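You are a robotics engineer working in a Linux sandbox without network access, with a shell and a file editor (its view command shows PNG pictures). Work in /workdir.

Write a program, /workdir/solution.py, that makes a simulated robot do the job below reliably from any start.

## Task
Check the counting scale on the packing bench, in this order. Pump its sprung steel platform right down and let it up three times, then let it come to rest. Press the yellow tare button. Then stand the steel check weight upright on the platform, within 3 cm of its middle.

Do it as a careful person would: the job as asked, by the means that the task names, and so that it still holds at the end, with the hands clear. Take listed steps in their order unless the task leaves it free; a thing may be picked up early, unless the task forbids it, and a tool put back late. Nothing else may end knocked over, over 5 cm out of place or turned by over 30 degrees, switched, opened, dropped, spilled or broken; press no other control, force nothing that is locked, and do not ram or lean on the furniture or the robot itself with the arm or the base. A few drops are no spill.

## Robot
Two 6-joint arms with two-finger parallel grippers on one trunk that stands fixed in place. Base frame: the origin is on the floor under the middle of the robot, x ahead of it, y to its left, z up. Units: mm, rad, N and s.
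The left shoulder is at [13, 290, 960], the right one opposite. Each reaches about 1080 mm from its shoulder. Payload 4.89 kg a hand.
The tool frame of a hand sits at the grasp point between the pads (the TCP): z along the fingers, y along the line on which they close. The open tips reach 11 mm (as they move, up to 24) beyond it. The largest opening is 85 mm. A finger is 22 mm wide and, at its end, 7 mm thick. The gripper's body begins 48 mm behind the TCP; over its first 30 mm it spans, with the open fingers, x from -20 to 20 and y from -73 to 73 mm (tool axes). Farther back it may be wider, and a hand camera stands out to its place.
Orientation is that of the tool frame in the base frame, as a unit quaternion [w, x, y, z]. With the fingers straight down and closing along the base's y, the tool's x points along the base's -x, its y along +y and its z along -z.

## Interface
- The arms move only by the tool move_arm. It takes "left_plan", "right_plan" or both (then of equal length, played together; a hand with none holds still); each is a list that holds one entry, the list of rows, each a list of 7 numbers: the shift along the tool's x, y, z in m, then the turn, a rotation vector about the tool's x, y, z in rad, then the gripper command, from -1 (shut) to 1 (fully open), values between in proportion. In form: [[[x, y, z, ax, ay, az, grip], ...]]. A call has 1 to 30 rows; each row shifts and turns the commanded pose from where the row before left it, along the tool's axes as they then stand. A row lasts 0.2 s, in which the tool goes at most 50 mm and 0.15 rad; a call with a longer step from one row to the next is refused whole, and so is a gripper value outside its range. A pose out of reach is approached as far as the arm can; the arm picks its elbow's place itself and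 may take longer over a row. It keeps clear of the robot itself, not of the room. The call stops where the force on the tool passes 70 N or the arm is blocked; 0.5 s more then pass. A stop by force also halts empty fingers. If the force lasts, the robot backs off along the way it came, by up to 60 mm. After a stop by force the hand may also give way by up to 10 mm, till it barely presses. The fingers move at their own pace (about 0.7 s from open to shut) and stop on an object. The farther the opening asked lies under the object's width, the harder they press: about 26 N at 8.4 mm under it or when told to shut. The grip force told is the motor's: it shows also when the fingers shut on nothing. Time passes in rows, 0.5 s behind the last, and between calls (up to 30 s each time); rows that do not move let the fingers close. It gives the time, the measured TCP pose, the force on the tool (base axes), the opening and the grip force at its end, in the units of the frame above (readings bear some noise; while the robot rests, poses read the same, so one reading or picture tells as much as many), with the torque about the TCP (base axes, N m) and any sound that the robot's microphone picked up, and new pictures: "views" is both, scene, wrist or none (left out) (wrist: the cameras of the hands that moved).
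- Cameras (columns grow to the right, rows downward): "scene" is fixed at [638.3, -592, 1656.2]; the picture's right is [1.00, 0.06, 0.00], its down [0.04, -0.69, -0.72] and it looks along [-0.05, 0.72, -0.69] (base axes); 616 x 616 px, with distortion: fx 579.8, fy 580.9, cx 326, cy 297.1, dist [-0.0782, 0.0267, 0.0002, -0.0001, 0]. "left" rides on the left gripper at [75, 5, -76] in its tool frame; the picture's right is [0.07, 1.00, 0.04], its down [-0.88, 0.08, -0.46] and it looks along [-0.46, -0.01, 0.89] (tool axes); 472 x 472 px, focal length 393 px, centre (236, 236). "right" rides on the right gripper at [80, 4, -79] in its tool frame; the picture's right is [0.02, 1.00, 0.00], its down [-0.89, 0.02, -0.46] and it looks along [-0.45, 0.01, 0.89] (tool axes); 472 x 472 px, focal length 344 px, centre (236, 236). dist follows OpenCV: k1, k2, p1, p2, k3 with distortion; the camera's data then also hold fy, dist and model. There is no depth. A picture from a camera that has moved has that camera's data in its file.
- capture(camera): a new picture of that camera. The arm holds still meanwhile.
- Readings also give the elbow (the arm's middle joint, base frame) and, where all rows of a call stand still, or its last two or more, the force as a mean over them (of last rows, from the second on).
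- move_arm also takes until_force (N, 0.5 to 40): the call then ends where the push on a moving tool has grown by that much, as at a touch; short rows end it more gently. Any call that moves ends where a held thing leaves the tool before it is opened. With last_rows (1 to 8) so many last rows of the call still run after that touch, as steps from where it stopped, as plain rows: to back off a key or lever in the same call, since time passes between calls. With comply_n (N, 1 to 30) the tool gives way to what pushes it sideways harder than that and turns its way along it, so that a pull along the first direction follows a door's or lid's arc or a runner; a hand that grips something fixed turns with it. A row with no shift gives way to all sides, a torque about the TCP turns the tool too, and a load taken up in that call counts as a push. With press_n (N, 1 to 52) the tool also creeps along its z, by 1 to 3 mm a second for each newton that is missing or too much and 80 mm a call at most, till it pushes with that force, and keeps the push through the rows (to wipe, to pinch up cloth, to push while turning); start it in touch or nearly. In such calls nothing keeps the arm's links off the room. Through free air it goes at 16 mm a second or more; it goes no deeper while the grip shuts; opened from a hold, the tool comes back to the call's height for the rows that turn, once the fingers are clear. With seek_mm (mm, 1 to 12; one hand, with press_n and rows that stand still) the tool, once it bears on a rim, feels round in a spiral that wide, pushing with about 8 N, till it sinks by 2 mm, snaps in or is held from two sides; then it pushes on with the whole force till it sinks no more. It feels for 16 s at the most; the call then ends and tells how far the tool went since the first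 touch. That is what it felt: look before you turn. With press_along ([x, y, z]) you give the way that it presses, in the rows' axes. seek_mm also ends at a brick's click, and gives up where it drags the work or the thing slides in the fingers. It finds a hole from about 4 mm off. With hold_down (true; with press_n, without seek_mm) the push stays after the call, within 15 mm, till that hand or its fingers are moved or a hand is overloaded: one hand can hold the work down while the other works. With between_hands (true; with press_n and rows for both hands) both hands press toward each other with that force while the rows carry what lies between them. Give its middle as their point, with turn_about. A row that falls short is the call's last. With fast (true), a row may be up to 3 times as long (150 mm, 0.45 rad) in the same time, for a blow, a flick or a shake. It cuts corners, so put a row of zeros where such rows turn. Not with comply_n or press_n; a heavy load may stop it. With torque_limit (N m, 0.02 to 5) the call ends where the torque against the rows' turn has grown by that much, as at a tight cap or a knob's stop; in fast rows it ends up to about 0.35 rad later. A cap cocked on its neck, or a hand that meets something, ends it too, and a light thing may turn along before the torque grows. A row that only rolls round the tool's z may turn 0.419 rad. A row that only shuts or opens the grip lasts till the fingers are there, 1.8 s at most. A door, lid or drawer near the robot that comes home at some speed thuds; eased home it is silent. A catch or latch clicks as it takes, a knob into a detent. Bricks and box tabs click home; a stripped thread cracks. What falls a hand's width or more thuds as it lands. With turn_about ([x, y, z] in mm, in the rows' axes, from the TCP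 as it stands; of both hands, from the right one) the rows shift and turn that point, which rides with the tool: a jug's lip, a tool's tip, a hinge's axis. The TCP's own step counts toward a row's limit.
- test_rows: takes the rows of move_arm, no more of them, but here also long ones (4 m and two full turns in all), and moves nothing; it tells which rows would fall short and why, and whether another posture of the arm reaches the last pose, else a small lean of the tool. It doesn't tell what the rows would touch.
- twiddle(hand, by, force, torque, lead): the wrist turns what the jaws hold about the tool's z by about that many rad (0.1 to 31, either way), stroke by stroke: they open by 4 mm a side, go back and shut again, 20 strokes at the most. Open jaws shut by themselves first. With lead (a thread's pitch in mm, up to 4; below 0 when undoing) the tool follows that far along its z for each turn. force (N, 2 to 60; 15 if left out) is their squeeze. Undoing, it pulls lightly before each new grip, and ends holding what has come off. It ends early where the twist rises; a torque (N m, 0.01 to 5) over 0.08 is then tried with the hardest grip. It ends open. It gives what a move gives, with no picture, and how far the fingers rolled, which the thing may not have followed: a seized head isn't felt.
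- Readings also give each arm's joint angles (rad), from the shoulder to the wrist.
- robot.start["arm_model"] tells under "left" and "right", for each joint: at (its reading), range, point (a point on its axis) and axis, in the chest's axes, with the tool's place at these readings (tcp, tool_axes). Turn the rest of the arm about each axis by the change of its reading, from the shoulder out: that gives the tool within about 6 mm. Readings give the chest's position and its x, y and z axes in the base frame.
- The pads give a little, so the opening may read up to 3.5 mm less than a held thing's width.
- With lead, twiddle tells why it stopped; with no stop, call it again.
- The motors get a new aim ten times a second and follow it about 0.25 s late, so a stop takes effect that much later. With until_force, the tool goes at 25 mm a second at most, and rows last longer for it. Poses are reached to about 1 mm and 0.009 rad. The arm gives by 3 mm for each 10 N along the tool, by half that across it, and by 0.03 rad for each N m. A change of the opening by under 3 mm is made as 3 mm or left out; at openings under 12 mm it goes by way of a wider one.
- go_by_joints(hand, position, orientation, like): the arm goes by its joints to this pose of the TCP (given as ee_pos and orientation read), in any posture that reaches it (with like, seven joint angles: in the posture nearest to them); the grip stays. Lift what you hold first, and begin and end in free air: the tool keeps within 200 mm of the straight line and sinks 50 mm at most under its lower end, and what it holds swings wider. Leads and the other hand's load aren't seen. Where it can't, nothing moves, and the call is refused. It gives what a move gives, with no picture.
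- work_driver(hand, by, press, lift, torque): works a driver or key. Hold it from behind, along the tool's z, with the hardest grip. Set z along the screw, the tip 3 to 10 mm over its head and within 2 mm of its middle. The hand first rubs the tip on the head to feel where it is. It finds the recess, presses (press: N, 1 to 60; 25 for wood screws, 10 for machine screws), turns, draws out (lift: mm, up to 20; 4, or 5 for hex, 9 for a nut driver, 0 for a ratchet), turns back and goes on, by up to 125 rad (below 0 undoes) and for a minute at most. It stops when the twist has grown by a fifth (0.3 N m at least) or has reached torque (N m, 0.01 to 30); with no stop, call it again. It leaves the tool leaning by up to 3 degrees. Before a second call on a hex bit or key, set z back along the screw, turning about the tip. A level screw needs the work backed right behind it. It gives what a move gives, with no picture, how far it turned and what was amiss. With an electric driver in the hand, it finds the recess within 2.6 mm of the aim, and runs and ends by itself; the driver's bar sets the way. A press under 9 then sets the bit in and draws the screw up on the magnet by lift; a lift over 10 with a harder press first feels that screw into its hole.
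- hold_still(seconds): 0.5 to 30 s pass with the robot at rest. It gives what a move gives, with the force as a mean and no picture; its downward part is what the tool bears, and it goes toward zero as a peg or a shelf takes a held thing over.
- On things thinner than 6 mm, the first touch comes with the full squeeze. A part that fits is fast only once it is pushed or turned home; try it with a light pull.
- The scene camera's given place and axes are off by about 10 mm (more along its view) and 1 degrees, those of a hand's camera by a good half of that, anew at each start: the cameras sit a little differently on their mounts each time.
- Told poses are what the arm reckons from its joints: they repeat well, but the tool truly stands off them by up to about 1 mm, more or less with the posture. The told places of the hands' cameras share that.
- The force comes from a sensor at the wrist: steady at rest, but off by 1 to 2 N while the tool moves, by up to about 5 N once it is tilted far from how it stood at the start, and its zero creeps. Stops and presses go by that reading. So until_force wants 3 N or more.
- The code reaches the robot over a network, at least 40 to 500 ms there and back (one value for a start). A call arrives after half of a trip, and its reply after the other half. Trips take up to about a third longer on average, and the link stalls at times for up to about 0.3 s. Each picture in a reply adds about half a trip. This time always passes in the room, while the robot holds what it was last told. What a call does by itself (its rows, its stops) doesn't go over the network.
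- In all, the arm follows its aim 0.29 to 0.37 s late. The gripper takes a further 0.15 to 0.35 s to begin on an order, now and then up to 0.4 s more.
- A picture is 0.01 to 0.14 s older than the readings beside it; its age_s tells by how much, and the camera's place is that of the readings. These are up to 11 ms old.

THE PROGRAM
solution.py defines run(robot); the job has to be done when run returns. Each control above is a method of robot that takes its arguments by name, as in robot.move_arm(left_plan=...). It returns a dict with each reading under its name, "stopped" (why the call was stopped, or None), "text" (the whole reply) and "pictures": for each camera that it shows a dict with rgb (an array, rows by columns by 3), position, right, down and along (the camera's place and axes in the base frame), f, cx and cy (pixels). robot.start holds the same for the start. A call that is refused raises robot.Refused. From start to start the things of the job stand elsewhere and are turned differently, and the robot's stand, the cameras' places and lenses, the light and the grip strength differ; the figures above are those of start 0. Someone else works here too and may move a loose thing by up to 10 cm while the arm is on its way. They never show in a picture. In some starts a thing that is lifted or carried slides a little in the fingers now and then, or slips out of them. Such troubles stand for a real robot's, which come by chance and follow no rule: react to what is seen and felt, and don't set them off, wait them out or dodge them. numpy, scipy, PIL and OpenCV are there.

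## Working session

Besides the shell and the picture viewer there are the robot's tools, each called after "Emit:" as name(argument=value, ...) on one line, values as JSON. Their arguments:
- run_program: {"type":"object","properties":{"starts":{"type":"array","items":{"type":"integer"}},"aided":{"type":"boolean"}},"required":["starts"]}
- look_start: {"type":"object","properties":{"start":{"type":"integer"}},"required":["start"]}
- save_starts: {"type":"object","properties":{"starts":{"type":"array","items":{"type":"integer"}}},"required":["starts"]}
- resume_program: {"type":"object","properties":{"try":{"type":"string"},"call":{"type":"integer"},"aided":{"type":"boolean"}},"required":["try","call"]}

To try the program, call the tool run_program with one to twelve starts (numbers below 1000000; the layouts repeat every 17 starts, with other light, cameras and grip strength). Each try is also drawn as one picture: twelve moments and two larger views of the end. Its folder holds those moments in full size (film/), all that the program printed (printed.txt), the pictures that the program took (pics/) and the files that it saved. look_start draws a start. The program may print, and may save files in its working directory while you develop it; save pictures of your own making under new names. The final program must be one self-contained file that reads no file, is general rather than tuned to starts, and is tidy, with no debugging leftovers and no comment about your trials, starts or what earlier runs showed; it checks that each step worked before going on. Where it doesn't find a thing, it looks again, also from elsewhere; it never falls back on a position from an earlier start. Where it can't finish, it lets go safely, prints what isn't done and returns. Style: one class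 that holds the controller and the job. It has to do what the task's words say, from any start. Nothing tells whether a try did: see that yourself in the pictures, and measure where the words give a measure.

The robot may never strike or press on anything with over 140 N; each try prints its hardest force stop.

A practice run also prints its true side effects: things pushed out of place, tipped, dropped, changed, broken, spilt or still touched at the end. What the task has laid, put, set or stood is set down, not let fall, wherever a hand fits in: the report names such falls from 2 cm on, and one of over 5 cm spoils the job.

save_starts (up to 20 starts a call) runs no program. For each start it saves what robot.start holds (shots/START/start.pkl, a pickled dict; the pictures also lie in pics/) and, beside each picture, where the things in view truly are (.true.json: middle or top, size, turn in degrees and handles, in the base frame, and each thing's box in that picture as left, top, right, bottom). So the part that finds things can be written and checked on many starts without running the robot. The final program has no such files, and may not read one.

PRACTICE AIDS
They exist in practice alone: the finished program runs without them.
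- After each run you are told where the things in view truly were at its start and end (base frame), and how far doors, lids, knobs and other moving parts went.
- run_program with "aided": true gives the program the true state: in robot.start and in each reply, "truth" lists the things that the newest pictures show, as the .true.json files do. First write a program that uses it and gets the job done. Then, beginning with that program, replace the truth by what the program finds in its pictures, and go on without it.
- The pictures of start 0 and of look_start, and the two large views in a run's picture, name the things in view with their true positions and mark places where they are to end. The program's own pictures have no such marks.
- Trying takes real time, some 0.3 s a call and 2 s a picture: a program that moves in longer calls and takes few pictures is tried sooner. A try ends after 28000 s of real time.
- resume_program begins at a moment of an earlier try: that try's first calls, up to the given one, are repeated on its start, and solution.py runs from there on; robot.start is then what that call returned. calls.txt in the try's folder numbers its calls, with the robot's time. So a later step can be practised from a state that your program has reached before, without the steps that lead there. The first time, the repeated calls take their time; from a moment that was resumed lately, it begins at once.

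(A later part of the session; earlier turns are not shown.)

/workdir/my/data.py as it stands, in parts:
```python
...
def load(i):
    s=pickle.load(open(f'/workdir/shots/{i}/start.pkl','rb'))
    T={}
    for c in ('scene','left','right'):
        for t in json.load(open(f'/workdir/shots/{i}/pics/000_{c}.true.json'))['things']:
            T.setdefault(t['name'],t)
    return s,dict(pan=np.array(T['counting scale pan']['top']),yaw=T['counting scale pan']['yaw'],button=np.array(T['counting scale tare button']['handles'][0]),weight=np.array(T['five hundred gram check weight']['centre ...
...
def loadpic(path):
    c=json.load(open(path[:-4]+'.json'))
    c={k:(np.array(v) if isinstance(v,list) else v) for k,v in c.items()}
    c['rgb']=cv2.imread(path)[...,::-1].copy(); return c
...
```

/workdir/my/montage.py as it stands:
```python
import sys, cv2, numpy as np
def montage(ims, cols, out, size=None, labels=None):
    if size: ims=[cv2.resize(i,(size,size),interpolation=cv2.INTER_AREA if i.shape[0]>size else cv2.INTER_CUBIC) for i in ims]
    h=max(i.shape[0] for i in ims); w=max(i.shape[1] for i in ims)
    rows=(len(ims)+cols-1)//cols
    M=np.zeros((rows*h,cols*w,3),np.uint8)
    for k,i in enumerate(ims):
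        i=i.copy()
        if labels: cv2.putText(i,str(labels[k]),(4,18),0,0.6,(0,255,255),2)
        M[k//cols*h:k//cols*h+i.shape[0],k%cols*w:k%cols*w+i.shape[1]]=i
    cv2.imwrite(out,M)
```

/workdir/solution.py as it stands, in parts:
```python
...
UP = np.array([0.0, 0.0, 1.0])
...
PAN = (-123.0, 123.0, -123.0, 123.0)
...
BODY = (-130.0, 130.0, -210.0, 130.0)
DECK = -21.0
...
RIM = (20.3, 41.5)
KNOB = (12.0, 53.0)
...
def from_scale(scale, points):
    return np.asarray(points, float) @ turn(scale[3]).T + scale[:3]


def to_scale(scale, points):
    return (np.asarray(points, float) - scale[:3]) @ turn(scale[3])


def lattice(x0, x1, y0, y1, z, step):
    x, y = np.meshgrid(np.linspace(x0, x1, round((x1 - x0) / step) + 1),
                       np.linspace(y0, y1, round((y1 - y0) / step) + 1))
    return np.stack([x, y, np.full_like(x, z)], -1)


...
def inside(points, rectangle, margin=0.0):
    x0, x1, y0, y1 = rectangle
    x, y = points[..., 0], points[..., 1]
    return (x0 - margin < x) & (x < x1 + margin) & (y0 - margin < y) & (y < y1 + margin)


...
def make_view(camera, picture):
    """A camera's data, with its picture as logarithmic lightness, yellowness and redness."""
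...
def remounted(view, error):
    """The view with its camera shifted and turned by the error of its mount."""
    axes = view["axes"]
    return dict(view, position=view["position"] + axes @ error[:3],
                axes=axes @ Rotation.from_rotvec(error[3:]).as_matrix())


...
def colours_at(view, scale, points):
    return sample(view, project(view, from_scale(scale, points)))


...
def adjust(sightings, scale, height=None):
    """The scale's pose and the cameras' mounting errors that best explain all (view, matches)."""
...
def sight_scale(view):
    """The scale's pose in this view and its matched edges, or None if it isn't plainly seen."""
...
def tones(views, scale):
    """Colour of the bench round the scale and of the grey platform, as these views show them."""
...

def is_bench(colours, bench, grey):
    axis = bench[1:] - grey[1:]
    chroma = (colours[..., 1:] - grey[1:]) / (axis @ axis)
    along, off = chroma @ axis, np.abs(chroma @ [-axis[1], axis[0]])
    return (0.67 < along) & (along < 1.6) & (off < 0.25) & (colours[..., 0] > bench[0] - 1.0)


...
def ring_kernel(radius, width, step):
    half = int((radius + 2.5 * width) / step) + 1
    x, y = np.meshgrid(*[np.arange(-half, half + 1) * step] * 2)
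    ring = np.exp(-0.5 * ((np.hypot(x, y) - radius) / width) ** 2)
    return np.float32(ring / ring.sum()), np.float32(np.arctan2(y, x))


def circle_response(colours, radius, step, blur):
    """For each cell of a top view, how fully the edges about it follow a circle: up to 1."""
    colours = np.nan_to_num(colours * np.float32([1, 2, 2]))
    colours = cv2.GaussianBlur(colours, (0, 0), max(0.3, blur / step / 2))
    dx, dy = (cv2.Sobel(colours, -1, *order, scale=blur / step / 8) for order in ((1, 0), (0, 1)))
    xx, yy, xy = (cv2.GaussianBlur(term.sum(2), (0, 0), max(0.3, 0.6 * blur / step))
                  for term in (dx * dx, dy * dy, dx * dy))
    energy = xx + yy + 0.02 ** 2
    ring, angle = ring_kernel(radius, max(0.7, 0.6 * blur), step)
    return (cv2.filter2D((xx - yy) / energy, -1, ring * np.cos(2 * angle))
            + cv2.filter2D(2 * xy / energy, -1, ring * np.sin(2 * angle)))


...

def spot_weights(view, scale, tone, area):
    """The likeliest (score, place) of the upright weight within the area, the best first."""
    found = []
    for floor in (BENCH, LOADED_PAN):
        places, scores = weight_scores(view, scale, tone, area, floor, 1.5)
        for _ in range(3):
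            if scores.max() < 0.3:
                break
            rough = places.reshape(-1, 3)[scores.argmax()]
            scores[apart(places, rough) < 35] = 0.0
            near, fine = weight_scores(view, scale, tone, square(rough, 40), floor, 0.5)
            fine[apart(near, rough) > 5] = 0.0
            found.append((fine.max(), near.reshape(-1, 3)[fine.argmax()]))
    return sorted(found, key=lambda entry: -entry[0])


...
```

Emit:
run_program(starts=[17,27,26])

```text
start 17: the program ran to its end; ended at 129 s after 65 calls; force stops 0; side effects: none; picture: runs/009_start17/film.png
truly, at the start (base frame, mm): counting scale platform middle [736.0, 252.0, 956.0], slid to 0.0 (shut -2.0, open 14.0); counting scale tare button middle [690.0, 56.0, 942.0], slid to -0.0 (shut 0.0, open 5.0); five hundred gram check weight middle [857.0, -161.0, 906.0], turned 136.0 degrees; counting scale pan top [736.0, 252.0, 960.0], turned -40.0 degrees
truly, at the end (base frame, mm): counting scale platform middle [736.0, 252.0, 954.0], slid to 2.0 (shut -2.0, open 14.0); counting scale tare button middle [690.0, 56.0, 942.0], slid to -0.0 (shut 0.0, open 5.0); five hundred gram check weight middle [733.0, 251.0, 984.0], turned 157.0 degrees; counting scale pan top [736.0, 252.0, 958.0], turned -40.0 degrees; finished sensor middle [834.0, 7.0, 917.0], turned -78.0 degrees; finished sensor middle [938.0, 74.0, 917.0], turned -3.0 degrees; finished sensor middle [1012.0, 221.0, 917.0], turned -16.0 degrees; pens drawer middle [716.0, 118.0, 752.0], slid to 0.0 (shut 0.0, open 408.0)
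truly, parts that move: counting scale platform slides from -2 (shut) to 14 (open) mm: 0 at the start, 0 to 14 on the way, 2 at the end; counting scale tare button slides from 0 (shut) to 5 (open) mm: -0 at the start, -0 to 5 on the way, -0 at the end; pens drawer slides from 0 (shut) to 408 (open) mm: 0 at the start, 0 to 0 on the way, 0 at the end; blisters drawer slides from 0 (shut) to 408 (open) mm: 0 at the start, 0 to 0 on the way, 0 at the end; blister sealer ram slides from 0 (shut) to 55 (open) mm: 0 at the start, 0 to 0 on the way, 0 at the end; blister sealer lever turns from 0 (shut) to 80 (open) degrees: -0 at the start, -0 to -0 on the way, -0 at the end; blister sealer heat switch turns from 0 (shut) to 90 (open) degrees: 0 at the start, 0 to 0 on the way, 0 at the end
  DBG scale [733.373 253.312 961.29    5.599] 3
  DBG stop 24.6 stopped in row 11 (right hand): the force on the tool changed by as much as was asked; the commanded pose now 
    DBG push 19.0 978.9 16.9
    DBG push 24.0 976.7 22.3
    DBG push 29.0 974.7 26.5
    DBG push 34.0 973.0 31.0
    DBG push 39.0 972.3 37.0
  DBG stroke 13.5 39.0
  DBG stop 37.2 stopped in row 5 (right hand): the force on the tool changed by as much as was asked; the commanded pose now l
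    DBG push 34.0 973.1 31.0
    DBG push 39.0 972.3 37.2
    DBG push 44.0 972.3 44.1
  DBG stroke 13.5 44.0
  DBG stop 47.4 stopped in row 5 (right hand): the force on the tool changed by as much as was asked; the commanded pose now l
    DBG push 39.0 972.3 37.8
  DBG stroke 13.5 39.0
  DBG scale [733.724 253.617 960.523   5.599] 0.55
  DBG up 72 72 0.29
  DBG up 72 72 0.35
    DBG push 16.0 966.2 9.2
  DBG tare 4.8
  DBG search scene [(0.58, [356.8, -240.5, -80.0]), (0.5, [187.7, -94.0, -80.0])]
  DBG travel [ 157. -392.  203.] [0.25 0.9  3.14] 102 0 0
  DBG search right [(0.72, [354.3, -242.0, -80.0]), (0.49, [207.7, -167.0, -80.0])]
  DBG travel [ 344. -438.  203.] [0.25 0.9  3.14] 259 0 0
  DBG search right [(0.76, [356.8, -246.5, -80.0]), (0.49, [748.9, -243.0, -80.0])]
  DBG travel [ 556. -415.  203.] [0.25 0.9  3.14] 252 0 0
  DBG search right [(0.55, [775.4, -245.0, -80.0]), (0.39, [459.3, -176.0, -80.0])]
  DBG travel [ 234. -130.  203.] [0.25 0.9  3.14] 160 0 0
  DBG search right [(0.49, [237.2, -30.0, -80.0]), (0.48, [249.7, 99.5, -80.0])]
  DBG grasp [0.2  0.65 3.14] 0.0 82.7
  DBG travel [ 357. -247.   62.] [0.2  0.65 3.14] 94 0 0
  DBG search right [(0.83, [358.0, -242.2, -80.0]), (0.38, [228.8, -233.7, -80.0])]
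  DBG grasp [0.2  0.65 3.14] 0.0 79.7
  DBG travel [ 358. -242.   62.] [0.2  0.65 3.14] 99 0 0
  DBG search right [(0.79, [357.8, -242.5, -80.0]), (0.45, [234.1, -227.5, -80.0])]
  DBG search right [(0.85, [358.3, -241.5, -80.0]), (0.32, [285.7, -229.5, -80.0])]
  DBG search right [(0.84, [357.8, -241.5, -80.0]), (0.17, [397.8, -266.5, -80.0])]
  DBG grip 42.0 35.2
  DBG travel [ 0.  0. 62.] [0.2  0.65 3.14] 42 0 0
  DBG stop 121.9 stopped in row 14 (right hand): the force on the tool changed by as much as was asked; the commanded pose now 
  DBG set -0.5 3.2 41.3
  DBG set -0.8 3.7 41.3
  DBG search right [(0.8, [0.3, -1.3, -2.0]), (0.44, [-114.4, -42.8, -2.0])]
Done: the platform is pumped, the scale is tared and the weight stands on it.

start 27: the program ran to its end; ended at 125 s after 66 calls; force stops 0; side effects: none; picture: runs/009_start27/film.png
truly, at the start (base frame, mm): counting scale platform middle [750.0, 234.0, 960.0], slid to 0.0 (shut -2.0, open 14.0); counting scale tare button middle [689.0, 42.0, 947.0], slid to -0.0 (shut 0.0, open 5.0); five hundred gram check weight middle [672.0, -13.0, 911.0], turned -117.0 degrees; counting scale pan top [750.0, 234.0, 964.0], turned -44.0 degrees
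truly, at the end (base frame, mm): counting scale platform middle [750.0, 234.0, 959.0], slid to 2.0 (shut -2.0, open 14.0); counting scale tare button middle [689.0, 42.0, 947.0], slid to -0.0 (shut 0.0, open 5.0); five hundred gram check weight middle [749.0, 233.0, 989.0], turned -114.0 degrees; counting scale pan top [750.0, 234.0, 963.0], turned -44.0 degrees; finished sensor middle [948.0, 162.0, 921.0], turned 12.0 degrees; finished sensor middle [804.0, 2.0, 921.0], turned -10.0 degrees; finished sensor middle [769.0, -134.0, 921.0], turned 5.0 degrees
truly, parts that move: counting scale platform slides from -2 (shut) to 14 (open) mm: 0 at the start, 0 to 14 on the way, 2 at the end; counting scale tare button slides from 0 (shut) to 5 (open) mm: -0 at the start, -0 to 5 on the way, -0 at the end; pens drawer slides from 0 (shut) to 408 (open) mm: 0 at the start, 0 to 0 on the way, 0 at the end; blister sealer ram slides from 0 (shut) to 55 (open) mm: 0 at the start, 0 to 0 on the way, 0 at the end; blister sealer heat switch turns from 0 (shut) to 90 (open) degrees: 0 at the start, 0 to 0 on the way, 0 at the end
  DBG scale [751.326 234.775 964.487   5.517] 3
  DBG stop 23.5 stopped in row 10 (right hand): the force on the tool changed by as much as was asked; the commanded pose now 
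    DBG push 19.0 983.9 17.8
    DBG push 24.0 981.9 21.7
    DBG push 29.0 980.0 26.0
    DBG push 34.0 978.1 30.9
    DBG push 39.0 977.2 37.9
    DBG push 44.0 977.2 44.2
  DBG stroke 13.4 44.0
  DBG stop 36.8 stopped in row 5 (right hand): the force on the tool changed by as much as was asked; the commanded pose now l
    DBG push 39.0 977.3 38.8
    DBG push 44.0 977.3 46.0
  DBG stroke 13.5 44.0
  DBG stop 45.3 stopped in row 5 (right hand): the force on the tool changed by as much as was asked; the commanded pose now l
    DBG push 39.0 977.4 36.2
    DBG push 44.0 977.4 44.1
  DBG stroke 13.5 44.0
  DBG scale [750.793 234.33  965.607   5.517] 0.55
  DBG up 72 71 0.53
  DBG up 72 71 0.53
    DBG push 16.0 971.0 8.7
  DBG tare 5.1
  DBG search scene [(0.62, [113.7, -232.0, -80.0]), (0.54, [121.2, -57.5, -2.0])]
  DBG travel [ 171. -345.  233.] [0.25 0.9  3.14] 101 0 0
  DBG search right [(0.87, [116.2, -232.0, -80.0]), (0.52, [232.2, -274.0, -80.0])]
  DBG travel [ 367. -395.  233.] [0.25 0.9  3.14] 225 0 0
  DBG search right [(0.53, [719.9, -204.0, -80.0]), (0.48, [741.4, -239.0, -80.0])]
  DBG travel [ 582. -373.  233.] [0.25 0.9  3.14] 210 0 0
  DBG search right [(0.58, [769.9, -242.5, -80.0]), (0.56, [740.9, -202.0, -80.0])]
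  DBG travel [240. -81. 233.] [0.25 0.9  3.14] 101 0 0
  DBG search right [(0.54, [170.7, 53.5, -80.0]), (0.45, [221.2, -95.5, -80.0])]
  DBG grasp [0.9  0.55 3.14] 1.84 6.0
  DBG travel [ 116. -232.   62.] [0.9  0.55 3.14] 49 0 0
  DBG search right [(0.78, [114.9, -232.8, -80.0]), (0.4, [200.1, -160.1, -80.0])]
  DBG grasp [0.7  0.55 3.14] 0.52 12.6
  DBG travel [ 115. -233.   62.] [0.7  0.55 3.14] 63 0 0
  DBG search right [(0.81, [114.2, -232.5, -80.0]), (0.41, [199.8, -160.9, -80.0])]
  DBG search right [(0.81, [115.7, -231.5, -80.0]), (0.32, [157.7, -147.9, -80.0])]
  DBG search right [(0.75, [115.7, -231.0, -80.0]), (0.32, [162.8, -209.0, -80.0])]
  DBG grip 41.9 34.3
  DBG travel [ 0.  0. 62.] [0.55 0.55 3.14] 42 0 0
  DBG stop 117.8 stopped in row 15 (right hand): the force on the tool changed by as much as was asked; the commanded pose now 
  DBG set -0.6 2.8 41.9
  DBG set -1.3 3.9 41.9
  DBG search right [(0.76, [0.3, -0.7, -2.0]), (0.28, [-23.3, -78.9, -2.0])]
Done: the platform is pumped, the scale is tared and the weight stands on it.

start 26: the program ran to its end; ended at 281 s after 118 calls; force stops 0; side effects: none; picture: runs/009_start26/film.png
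truly, at the start (base frame, mm): counting scale platform middle [722.0, -301.0, 960.0], slid to 0.0 (shut -2.0, open 14.0); counting scale tare button middle [553.0, -410.0, 946.0], slid to -0.0 (shut 0.0, open 5.0); five hundred gram check weight middle [907.0, -693.0, 911.0], turned 49.0 degrees; counting scale pan top [722.0, -301.0, 964.0], turned -84.0 degrees
truly, at the end (base frame, mm): counting scale platform middle [722.0, -301.0, 958.0], slid to 2.0 (shut -2.0, open 14.0); counting scale tare button middle [553.0, -410.0, 946.0], slid to -0.0 (shut 0.0, open 5.0); five hundred gram check weight middle [720.0, -300.0, 989.0], turned 88.0 degrees; counting scale pan top [722.0, -301.0, 962.0], turned -84.0 degrees; finished sensor middle [779.0, -519.0, 921.0], turned -83.0 degrees; finished sensor middle [925.0, -495.0, 921.0], turned -60.0 degrees; finished sensor middle [595.0, -585.0, 921.0], turned -71.0 degrees; pens drawer middle [614.0, -383.0, 756.0], slid to 0.0 (shut 0.0, open 408.0)
truly, parts that move: counting scale platform slides from -2 (shut) to 14 (open) mm: 0 at the start, 0 to 14 on the way, 2 at the end; counting scale tare button slides from 0 (shut) to 5 (open) mm: -0 at the start, -0 to 5 on the way, -0 at the end; pens drawer slides from 0 (shut) to 408 (open) mm: 0 at the start, 0 to 0 on the way, 0 at the end; blisters drawer slides from 0 (shut) to 408 (open) mm: 0 at the start, 0 to 0 on the way, 0 at the end; blister sealer ram slides from 0 (shut) to 55 (open) mm: 0 at the start, 0 to 0 on the way, 0 at the end
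80.0]), (0.5, [182.7, 153.0, -80.0])]
  DBG grasp [0.5  0.65 3.14] 32.8 -11.4
  DBG travel [407. 144.  62.] [0.5  0.65 3.14] 4 0 0
  DBG search right [(0.86, [408.0, 145.3, -80.0]), (0.33, [315.4, 139.2, -80.0])]
  DBG grasp [-1.2   0.65 -3.14] 7.56 -3.0
  DBG travel [408. 145.  62.] [-1.2   0.65 -3.14] 4 0 0
  DBG search right [(0.88, [409.3, 146.0, -80.0]), (0.24, [458.4, 117.0, -80.0])]
  DBG search right [(0.87, [409.8, 146.0, -80.0]), (0.25, [397.3, 106.9, -80.0])]
  DBG search right [(0.3, [416.8, 145.0, -80.0]), (0.2, [504.4, 161.0, -80.0])]
  DBG search right [(0.84, [409.8, 146.0, -80.0]), (0.25, [458.9, 117.0, -80.0])]
  DBG grasp [-1.1   0.95 -3.14] 17.65 -6.0
  DBG travel [410. 146.  62.] [-1.1   0.95 -3.14] 45 0 0
  DBG search right [(0.47, [409.5, 146.3, -80.0]), (0.29, [447.1, 108.7, -80.0])]
  DBG search right [(0.46, [409.5, 146.3, -80.0]), (0.3, [435.1, 214.4, -80.0])]
  DBG search scene [(0.61, [405.3, 146.5, -80.0]), (0.44, [232.7, 118.0, -80.0])]
  DBG travel [ 164. -406.  192.] [0.25 0.9  3.14] 42 0 0
  DBG miss [ 3.33920e+02 -5.05010e+02  1.15606e+03  2.50000e-01  9.00000e-01
  3.14000e+00] 170.3
  DBG travel [ 300. -416.  192.] [0.25 0.9  3.14] 209 0 0
  DBG miss [ 3.38010e+02 -6.41100e+02  1.15606e+03  2.50000e-01  9.00000e-01
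  3.14000e+00] 235.0
  DBG travel [ 509. -378.  192.] [0.25 0.9  3.14] 173 0 0
  DBG search right [(0.63, [655.9, -253.0, -80.0]), (0.44, [706.9, -235.5, -80.0])]
  DBG travel [ 224. -139.  192.] [0.25 0.9  3.14] 149 0 0
  DBG search right [(0.78, [406.3, 143.0, -80.0]), (0.49, [182.2, 153.0, -80.0])]
  DBG grasp [0.3  0.75 3.14] 35.48 -12.4
  DBG travel [406. 143.  62.] [0.3  0.75 3.14] 21 0 0
  DBG search right [(0.87, [407.5, 145.8, -80.0]), (0.37, [448.6, 123.2, -80.0])]
  DBG grasp [-1.2   0.75 -3.14] 7.3 -3.0
  DBG travel [408. 146.  62.] [-1.2   0.75 -3.14] 21 0 0
  DBG search right [(0.85, [409.3, 146.0, -80.0]), (0.24, [449.9, 116.5, -80.0])]
  DBG search right [(0.77, [409.8, 145.5, -80.0]), (0.23, [400.3, 92.9, -80.0])]
  DBG search right [(0.41, [410.8, 144.0, -80.0]), (0.19, [512.5, 165.5, -80.0])]
  DBG grip 41.4 36.6
  DBG travel [ 0.  0. 62.] [-0.88  0.75 -3.14] 42 0 0
  DBG stop 273.3 stopped in row 14 (right hand): the force on the tool changed by as much as was asked; the commanded pose now 
  DBG set 0.6 2.8 41.0
  DBG set 0.2 3.8 41.0
  DBG search right [(0.87, [-1.3, -0.3, -2.0]), (0.41, [164.5, 40.3, -80.0])]
Done: the platform is pumped, the scale is tared and the weight stands on it.
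```

View /workdir/runs/009_start26/film.png

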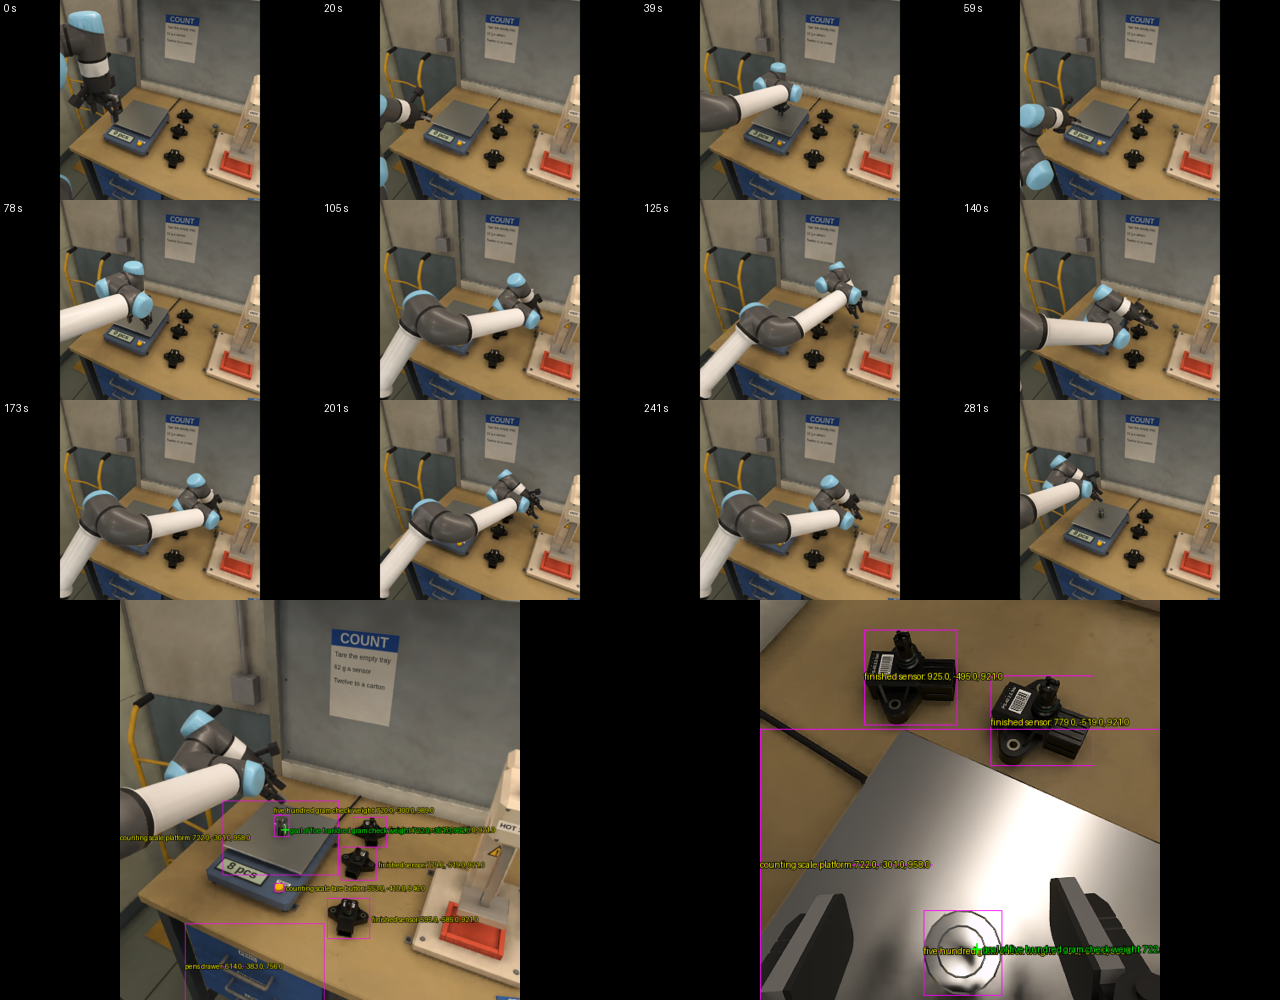

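```bash
cd /workdir; head -c 2600 runs/009_start26/printed.txt | tail -c 1900; ls runs/009_start26/pics | grep png | tr '\n' ' '; cat > my/show.py <<'EOF'
import sys,glob,cv2; sys.path.insert(0,'/workdir/my')
from montage import montage
run=sys.argv[1]; a,b=int(sys.argv[2]),int(sys.argv[3]); size=int(sys.argv[4]) if len(sys.argv)>4 else 280
F=sorted(glob.glob(f'/workdir/runs/{run}/pics/*.png'))[a:b]
montage([cv2.imread(f) for f in F],1400//size,'/workdir/my/m0.png',size=size,labels=[f.split('/')[-1][:-4] for f in F])
EOF
python my/show.py 009_start26 3 33 233
```

```text
973.1 40.0
  DBG stroke 13.3 34.0
  DBG scale [ 721.75  -300.972  963.631    4.812] 0.0
  DBG up 70 70 0.33
  DBG up 70 70 0.33
    DBG push 16.0 969.0 11.4
  DBG tare 5.1
  DBG search scene [(0.65, [404.8, 144.5, -80.0]), (0.49, [-103.4, -414.5, -80.0])]
  DBG travel [ 164. -406.  192.] [0.25 0.9  3.14] 107 0 0
  DBG miss [ 3.33920e+02 -5.05010e+02  1.15606e+03  2.50000e-01  9.00000e-01
  3.14000e+00] 115.6
  DBG travel [ 300. -416.  192.] [0.25 0.9  3.14] 205 0 0
  DBG miss [ 3.38010e+02 -6.41100e+02  1.15606e+03  2.50000e-01  9.00000e-01
  3.14000e+00] 240.2
  DBG travel [ 509. -378.  192.] [0.25 0.9  3.14] 172 0 0
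  DBG search right [(0.65, [655.9, -253.0, -80.0]), (0.45, [706.9, -235.5, -80.0])]
  DBG travel [ 224. -139.  192.] [0.25 0.9  3.14] 149 0 0
  DBG search right [(0.81, [406.8, 143.5, -80.0]), (0.49, [182.2, 153.5, -80.0])]
  DBG grasp [0.5  0.65 3.14] 32.62 -11.4
  DBG travel [407. 144.  62.] [0.5  0.65 3.14] 4 0 0
  DBG search right [(0.85, [408.0, 145.3, -80.0]), (0.33, [452.1, 123.2, -80.0])]
  DBG grasp [-1.2   0.65 -3.14] 7.56 -3.0
  DBG travel [408. 145.  62.] [-1.2   0.65 -3.14] 4 0 0
  DBG search right [(0.86, [409.3, 146.0, -80.0]), (0.24, [458.4, 117.0, -80.0])]
  DBG search right [(0.87, [409.8, 145.5, -80.0]), (0.24, [397.3, 107.4, -80.0])]
  DBG search right [(0.31, [412.3, 144.5, -80.0]), (0.2, [504.4, 161.0, -80.0])]
  DBG search right [(0.86, [409.8, 146.0, -80.0]), (0.26, [450.9, 117.5, -80.0])]
  DBG grasp [-1.1   0.95 -3.14] 17.65 -6.0
  DBG travel [410. 146.  62.] [-1.1   0.95 -3.14] 45 0 0
  DBG search right [(0.44, [409.5, 146.3, -80.0]), (0.29, [436.1, 214.4, -80.0])]
  DBG search right [(0.45, [409.5, 146.3, -80.0]), (0.29, [435.6, 214.4, -80.0])]
  DBG search scene [(0.63, [405.3, 145.5, -80.0]), (0.46, [238.2, 100.0, -80.0])]
  DBG travel [ 164. -406.  192.] [0.25 0.9  3.14] 39 0 0
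  DBG miss [ 3.33920e+02 -5.05010e+02  1.15606000_left.png 000_right.png 000_scene.png 004_right.png 008_right.png 037_right.png 039_right.png 048_scene.png 053_right.png 055_right.png 058_right.png 065_right.png 068_right.png 070_right.png 073_right.png 075_right.png 077_right.png 080_scene.png 088_right.png 091_right.png 093_right.png 099_right.png 102_right.png 104_right.png 106_right.png 109_right.png 111_right.png 113_scene.png 120_right.png 123_right.png 125_right.png 131_right.png 133_right.png 136_right.png 147_right.png 
```

View /workdir/my/m0.png

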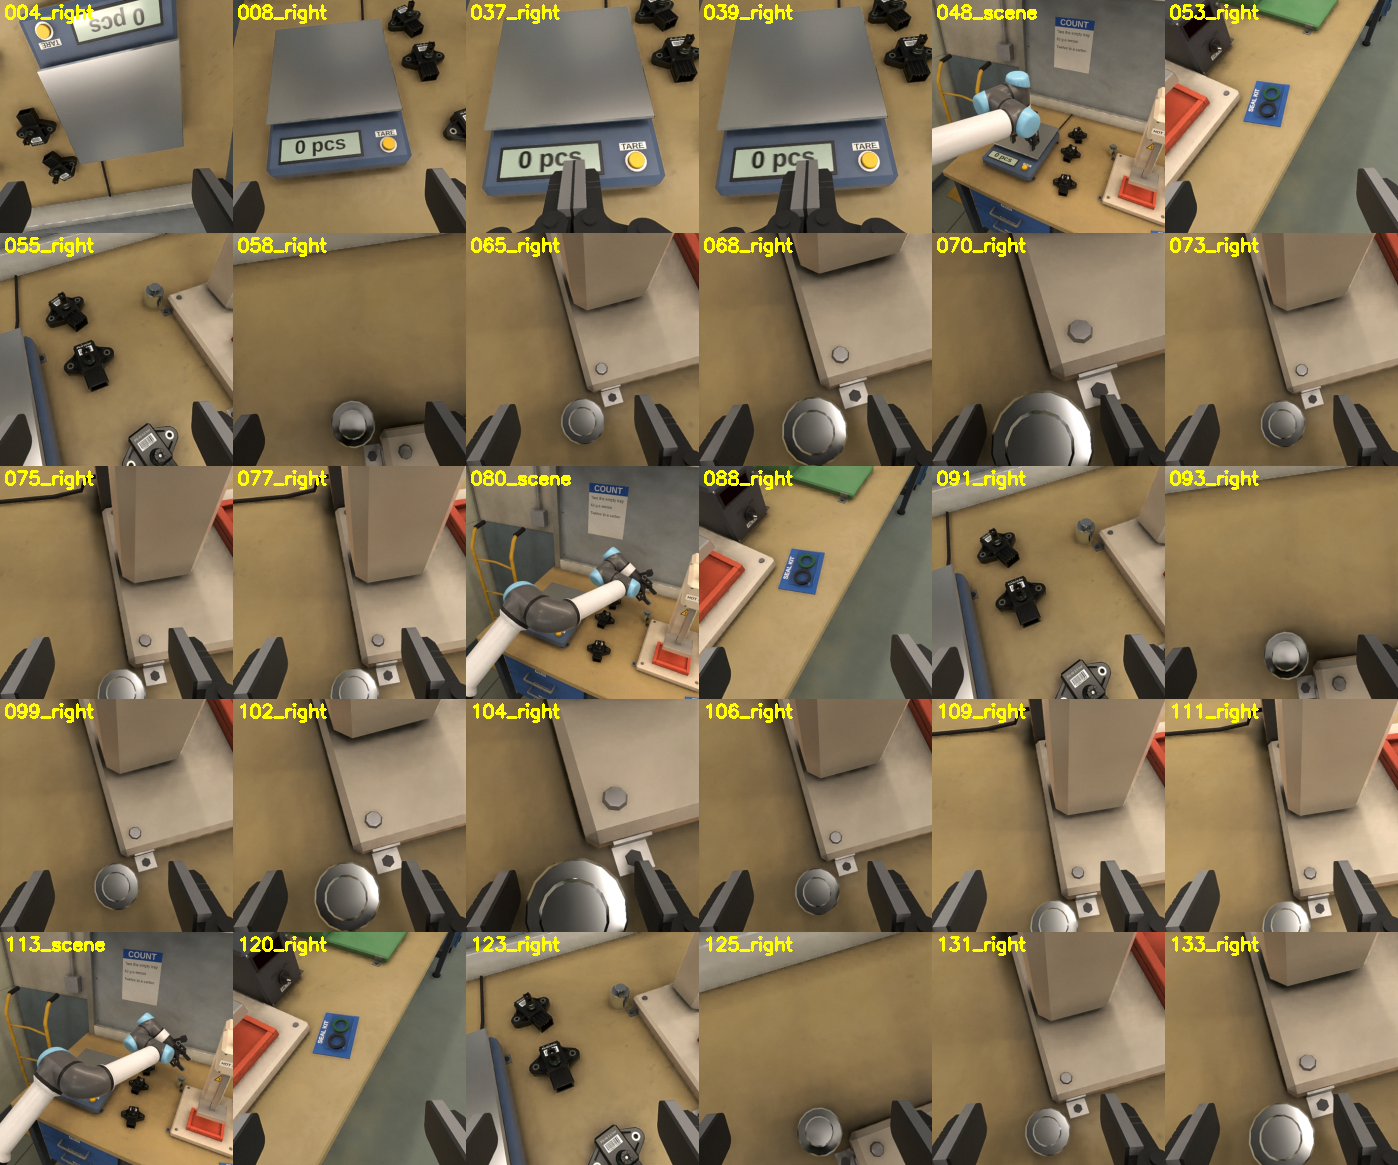

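```bash
cd /workdir; python - <<'EOF'
s=open('solution.py').read()
def rep(a,b,n=1):
    global s
    assert s.count(a)==n,(a,s.count(a)); s=s.replace(a,b)
rep('''def is_bench(colours, bench, grey):
    axis = bench[1:] - grey[1:]
    chroma = (colours[..., 1:] - grey[1:]) / (axis @ axis)
    along, off = chroma @ axis, np.abs(chroma @ [-axis[1], axis[0]])
    return (0.67 < along) & (along < 1.6) & (off < 0.25) & (colours[..., 0] > bench[0] - 1.0)
''','''def warmth(colours, bench, grey):
    """Hue along the way from grey (0) to the bench's colour (1), and its distance off that way."""
    axis = bench[1:] - grey[1:]
    chroma = (colours[..., 1:] - grey[1:]) / (axis @ axis)
    return chroma @ axis, np.abs(chroma @ [-axis[1], axis[0]])


def is_bench(colours, bench, grey):
    along, off = warmth(colours, bench, grey)
    return (0.67 < along) & (along < 1.6) & (off < 0.25) & (colours[..., 0] > bench[0] - 1.0)
''')
a=s.index('def circle_response'); b=s.index('def spot_weights')
s=s[:a]+'''def edge_directions(colours, step, blur):
    """The edges of a top view as the cosine and sine of twice their normal's angle; zero where there is none."""
    colours = cv2.GaussianBlur(colours * np.float32([1, 2, 2]), (0, 0), max(0.3, blur / step / 2))
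    dx, dy = (np.nan_to_num(cv2.Sobel(colours, -1, *order, scale=blur / step / 8)) for order in ((1, 0), (0, 1)))
    xx, yy, xy = (cv2.GaussianBlur(term.sum(2), (0, 0), max(0.3, 0.6 * blur / step))
                  for term in (dx * dx, dy * dy, dx * dy))
    energy = xx + yy + 0.02 ** 2
    return (xx - yy) / energy, 2 * xy / energy


def circle_response(colours, radius, step, blur):
    """For each cell of a top view, how fully the edges about it follow a circle: up to 1."""
    cosine, sine = edge_directions(colours, step, blur)
    ring, angle = ring_kernel(radius, 0.7 * blur, step)
    response = cv2.filter2D(cosine, -1, ring * np.cos(2 * angle)) + cv2.filter2D(sine, -1, ring * np.sin(2 * angle))
    return response / np.maximum(cv2.filter2D(np.float32(np.isfinite(colours[..., 0])), -1, ring), 0.75)


def weight_scores(view, scale, tone, area, floor, step):
    """Places on the bench or the platform, and how much each looks like the foot of the upright weight."""
    places = lattice(*area, floor, step)
    distance = np.linalg.norm(from_scale(scale, places.mean((0, 1))) - view["position"])
    blur = max(1.0, step, distance / view["focal"][0])
    rim, knob = (colours_at(view, scale, places + height * UP) for _, height in (RIM, KNOB))
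    scores = 0.6 * circle_response(rim, RIM[0], step, blur) + 0.4 * circle_response(knob, KNOB[0], step, blur)
    if floor > DECK:
        return places, scores * inside(places, PAN)
    bench_around = cv2.filter2D(np.float32(is_bench(rim, *tone)), -1, ring_kernel(28, 2, step)[0])
    blue_within = cv2.filter2D(np.float32(warmth(rim, *tone)[0] < -1.0), -1, ring_kernel(12, 6, step)[0])
    return places, scores * (bench_around > 0.15) * (blue_within < 0.3) * ~inside(places, BODY, 8)


'''+s[b:]
open('solution.py','w').write(s)
EOF
cat > my/replay.py <<'EOF'
import sys,glob,os,pickle,re; sys.path[:0]=['/workdir','/workdir/my']
import numpy as np, data, solution as S
np.set_printoptions(suppress=True,precision=2,linewidth=200)
def views(run):
    out={}
    for f in sorted(glob.glob(f'/workdir/runs/{run}/pics/*.png')):
        k=f.split('/')[-1][:-4]; p=data.loadpic(f); v=S.make_view(k.split('_')[1],p); v['rgb']=p['rgb']; out[k]=v
    return out
def calibrated(run):
    V=views(run); f=f'/workdir/runs/{run}/cal.pkl'
    keys=['000_scene']+[k for k in V if k.endswith('right') and k!='000_right'][:2]
    if not os.path.exists(f):
        sg=[]
        for k in keys:
            r=S.sight_scale(V[k])
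            if r: sg.append((V[k],r[1])); pose=r[0]
        z=float(re.findall(r'DBG scale \[ *\S+ +\S+ +(\S+)',open(f'/workdir/runs/{run}/printed.txt').read())[-1])
        pickle.dump(S.adjust(sg,pose,z),open(f,'wb'))
    pose,err=pickle.load(open(f,'rb'))
    V={k:S.remounted(v,err[v['camera']]) for k,v in V.items() if v['camera'] in err}
    tone={c:S.tones([V[k] for k in keys if k.endswith(c)],pose) for c in err}
    return V,pose,tone
if __name__=='__main__':
    for run in sys.argv[1:]:
        V,pose,tone=calibrated(run)
        for k,v in list(V.items())[6:]:
            F=S.spot_weights(v,pose,tone[v['camera']],S.MAP)
            print(k,round(S.to_scale(pose,v['position'])[2]),[(round(float(s),2),p.round(1).tolist()) for s,p in F[:3]])
EOF
python my/replay.py 009_start26 009_start27 | awk 'NR<=14 || NR>=27'
```

```text
048_scene 707 [(0.65, [404.8, 144.5, -80.0]), (0.48, [-103.4, -414.5, -80.0]), (0.44, [227.2, 137.0, -80.0])]
053_right 298 [(0.39, [658.4, -164.5, -80.0])]
055_right 298 [(0.8, [406.8, 143.5, -80.0]), (0.49, [182.2, 153.5, -80.0]), (0.43, [251.2, 32.5, -80.0])]
058_right 169 [(0.87, [407.8, 145.0, -80.0]), (0.36, [456.8, 118.5, -80.0])]
065_right 169 [(0.87, [409.3, 146.0, -80.0]), (0.28, [457.8, 117.0, -80.0])]
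068_right 102 [(0.83, [410.3, 145.5, -80.0]), (0.27, [454.8, 117.0, -80.0])]
070_right 53 [(0.71, [410.3, 145.0, -80.0])]
073_right 167 [(0.86, [410.3, 146.0, -80.0]), (0.28, [458.3, 117.0, -80.0])]
075_right 166 [(0.66, [409.8, 146.5, -80.0]), (0.31, [447.3, 111.0, -80.0])]
077_right 166 [(0.67, [409.8, 146.5, -80.0]), (0.33, [446.8, 110.5, -80.0])]
080_scene 707 [(0.63, [405.3, 146.0, -80.0]), (0.46, [238.2, 100.0, -80.0]), (0.45, [278.7, -208.5, -80.0])]
088_right 298 [(0.39, [658.4, -165.0, -80.0])]
091_right 298 [(0.77, [406.8, 144.0, -80.0]), (0.49, [182.7, 153.0, -80.0]), (0.44, [251.2, 32.5, -80.0])]
093_right 165 [(0.88, [407.8, 145.0, -80.0]), (0.36, [452.8, 118.0, -80.0])]
136_right 53 [(0.75, [409.8, 145.5, -80.0])]
147_right 246 [(0.87, [-0.9, 0.0, -2.0]), (0.43, [171.2, 169.0, -80.0]), (0.42, [165.2, 41.0, -80.0])]
050_scene 716 [(0.61, [113.7, -232.0, -80.0]), (0.54, [121.2, -57.5, -2.0]), (0.46, [-92.4, -122.5, -2.0])]
052_right 345 [(0.87, [116.2, -232.0, -80.0]), (0.52, [232.2, -274.0, -80.0]), (0.5, [167.2, -155.0, -80.0])]
055_right 345 [(0.46, [301.8, -285.5, -80.0]), (0.43, [650.4, -169.0, -80.0]), (0.37, [234.7, -179.5, -80.0])]
057_right 344 [(0.51, [741.9, -198.5, -80.0]), (0.49, [776.4, -240.5, -80.0]), (0.46, [760.9, -56.0, -80.0])]
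060_right 346 [(0.54, [170.7, 53.5, -80.0]), (0.45, [221.2, -95.5, -80.0]), (0.44, [221.2, 60.0, -80.0])]
062_right 170 [(0.79, [115.2, -233.0, -80.0]), (0.42, [157.2, -146.0, -80.0]), (0.42, [200.2, -160.5, -80.0])]
066_right 171 [(0.82, [114.2, -232.5, -80.0]), (0.42, [199.7, -161.0, -80.0]), (0.42, [157.7, -146.5, -80.0])]
069_right 105 [(0.84, [115.7, -232.0, -80.0]), (0.41, [216.7, -230.5, -80.0]), (0.38, [157.2, -148.0, -80.0])]
071_right 56 [(0.79, [115.7, -232.0, -80.0]), (0.4, [148.7, -151.5, -80.0]), (0.32, [163.2, -207.5, -80.0])]
084_right 248 [(0.77, [0.1, -0.5, -2.0]), (0.35, [120.2, 70.5, -2.0]), (0.33, [219.2, -23.0, -80.0])]
```

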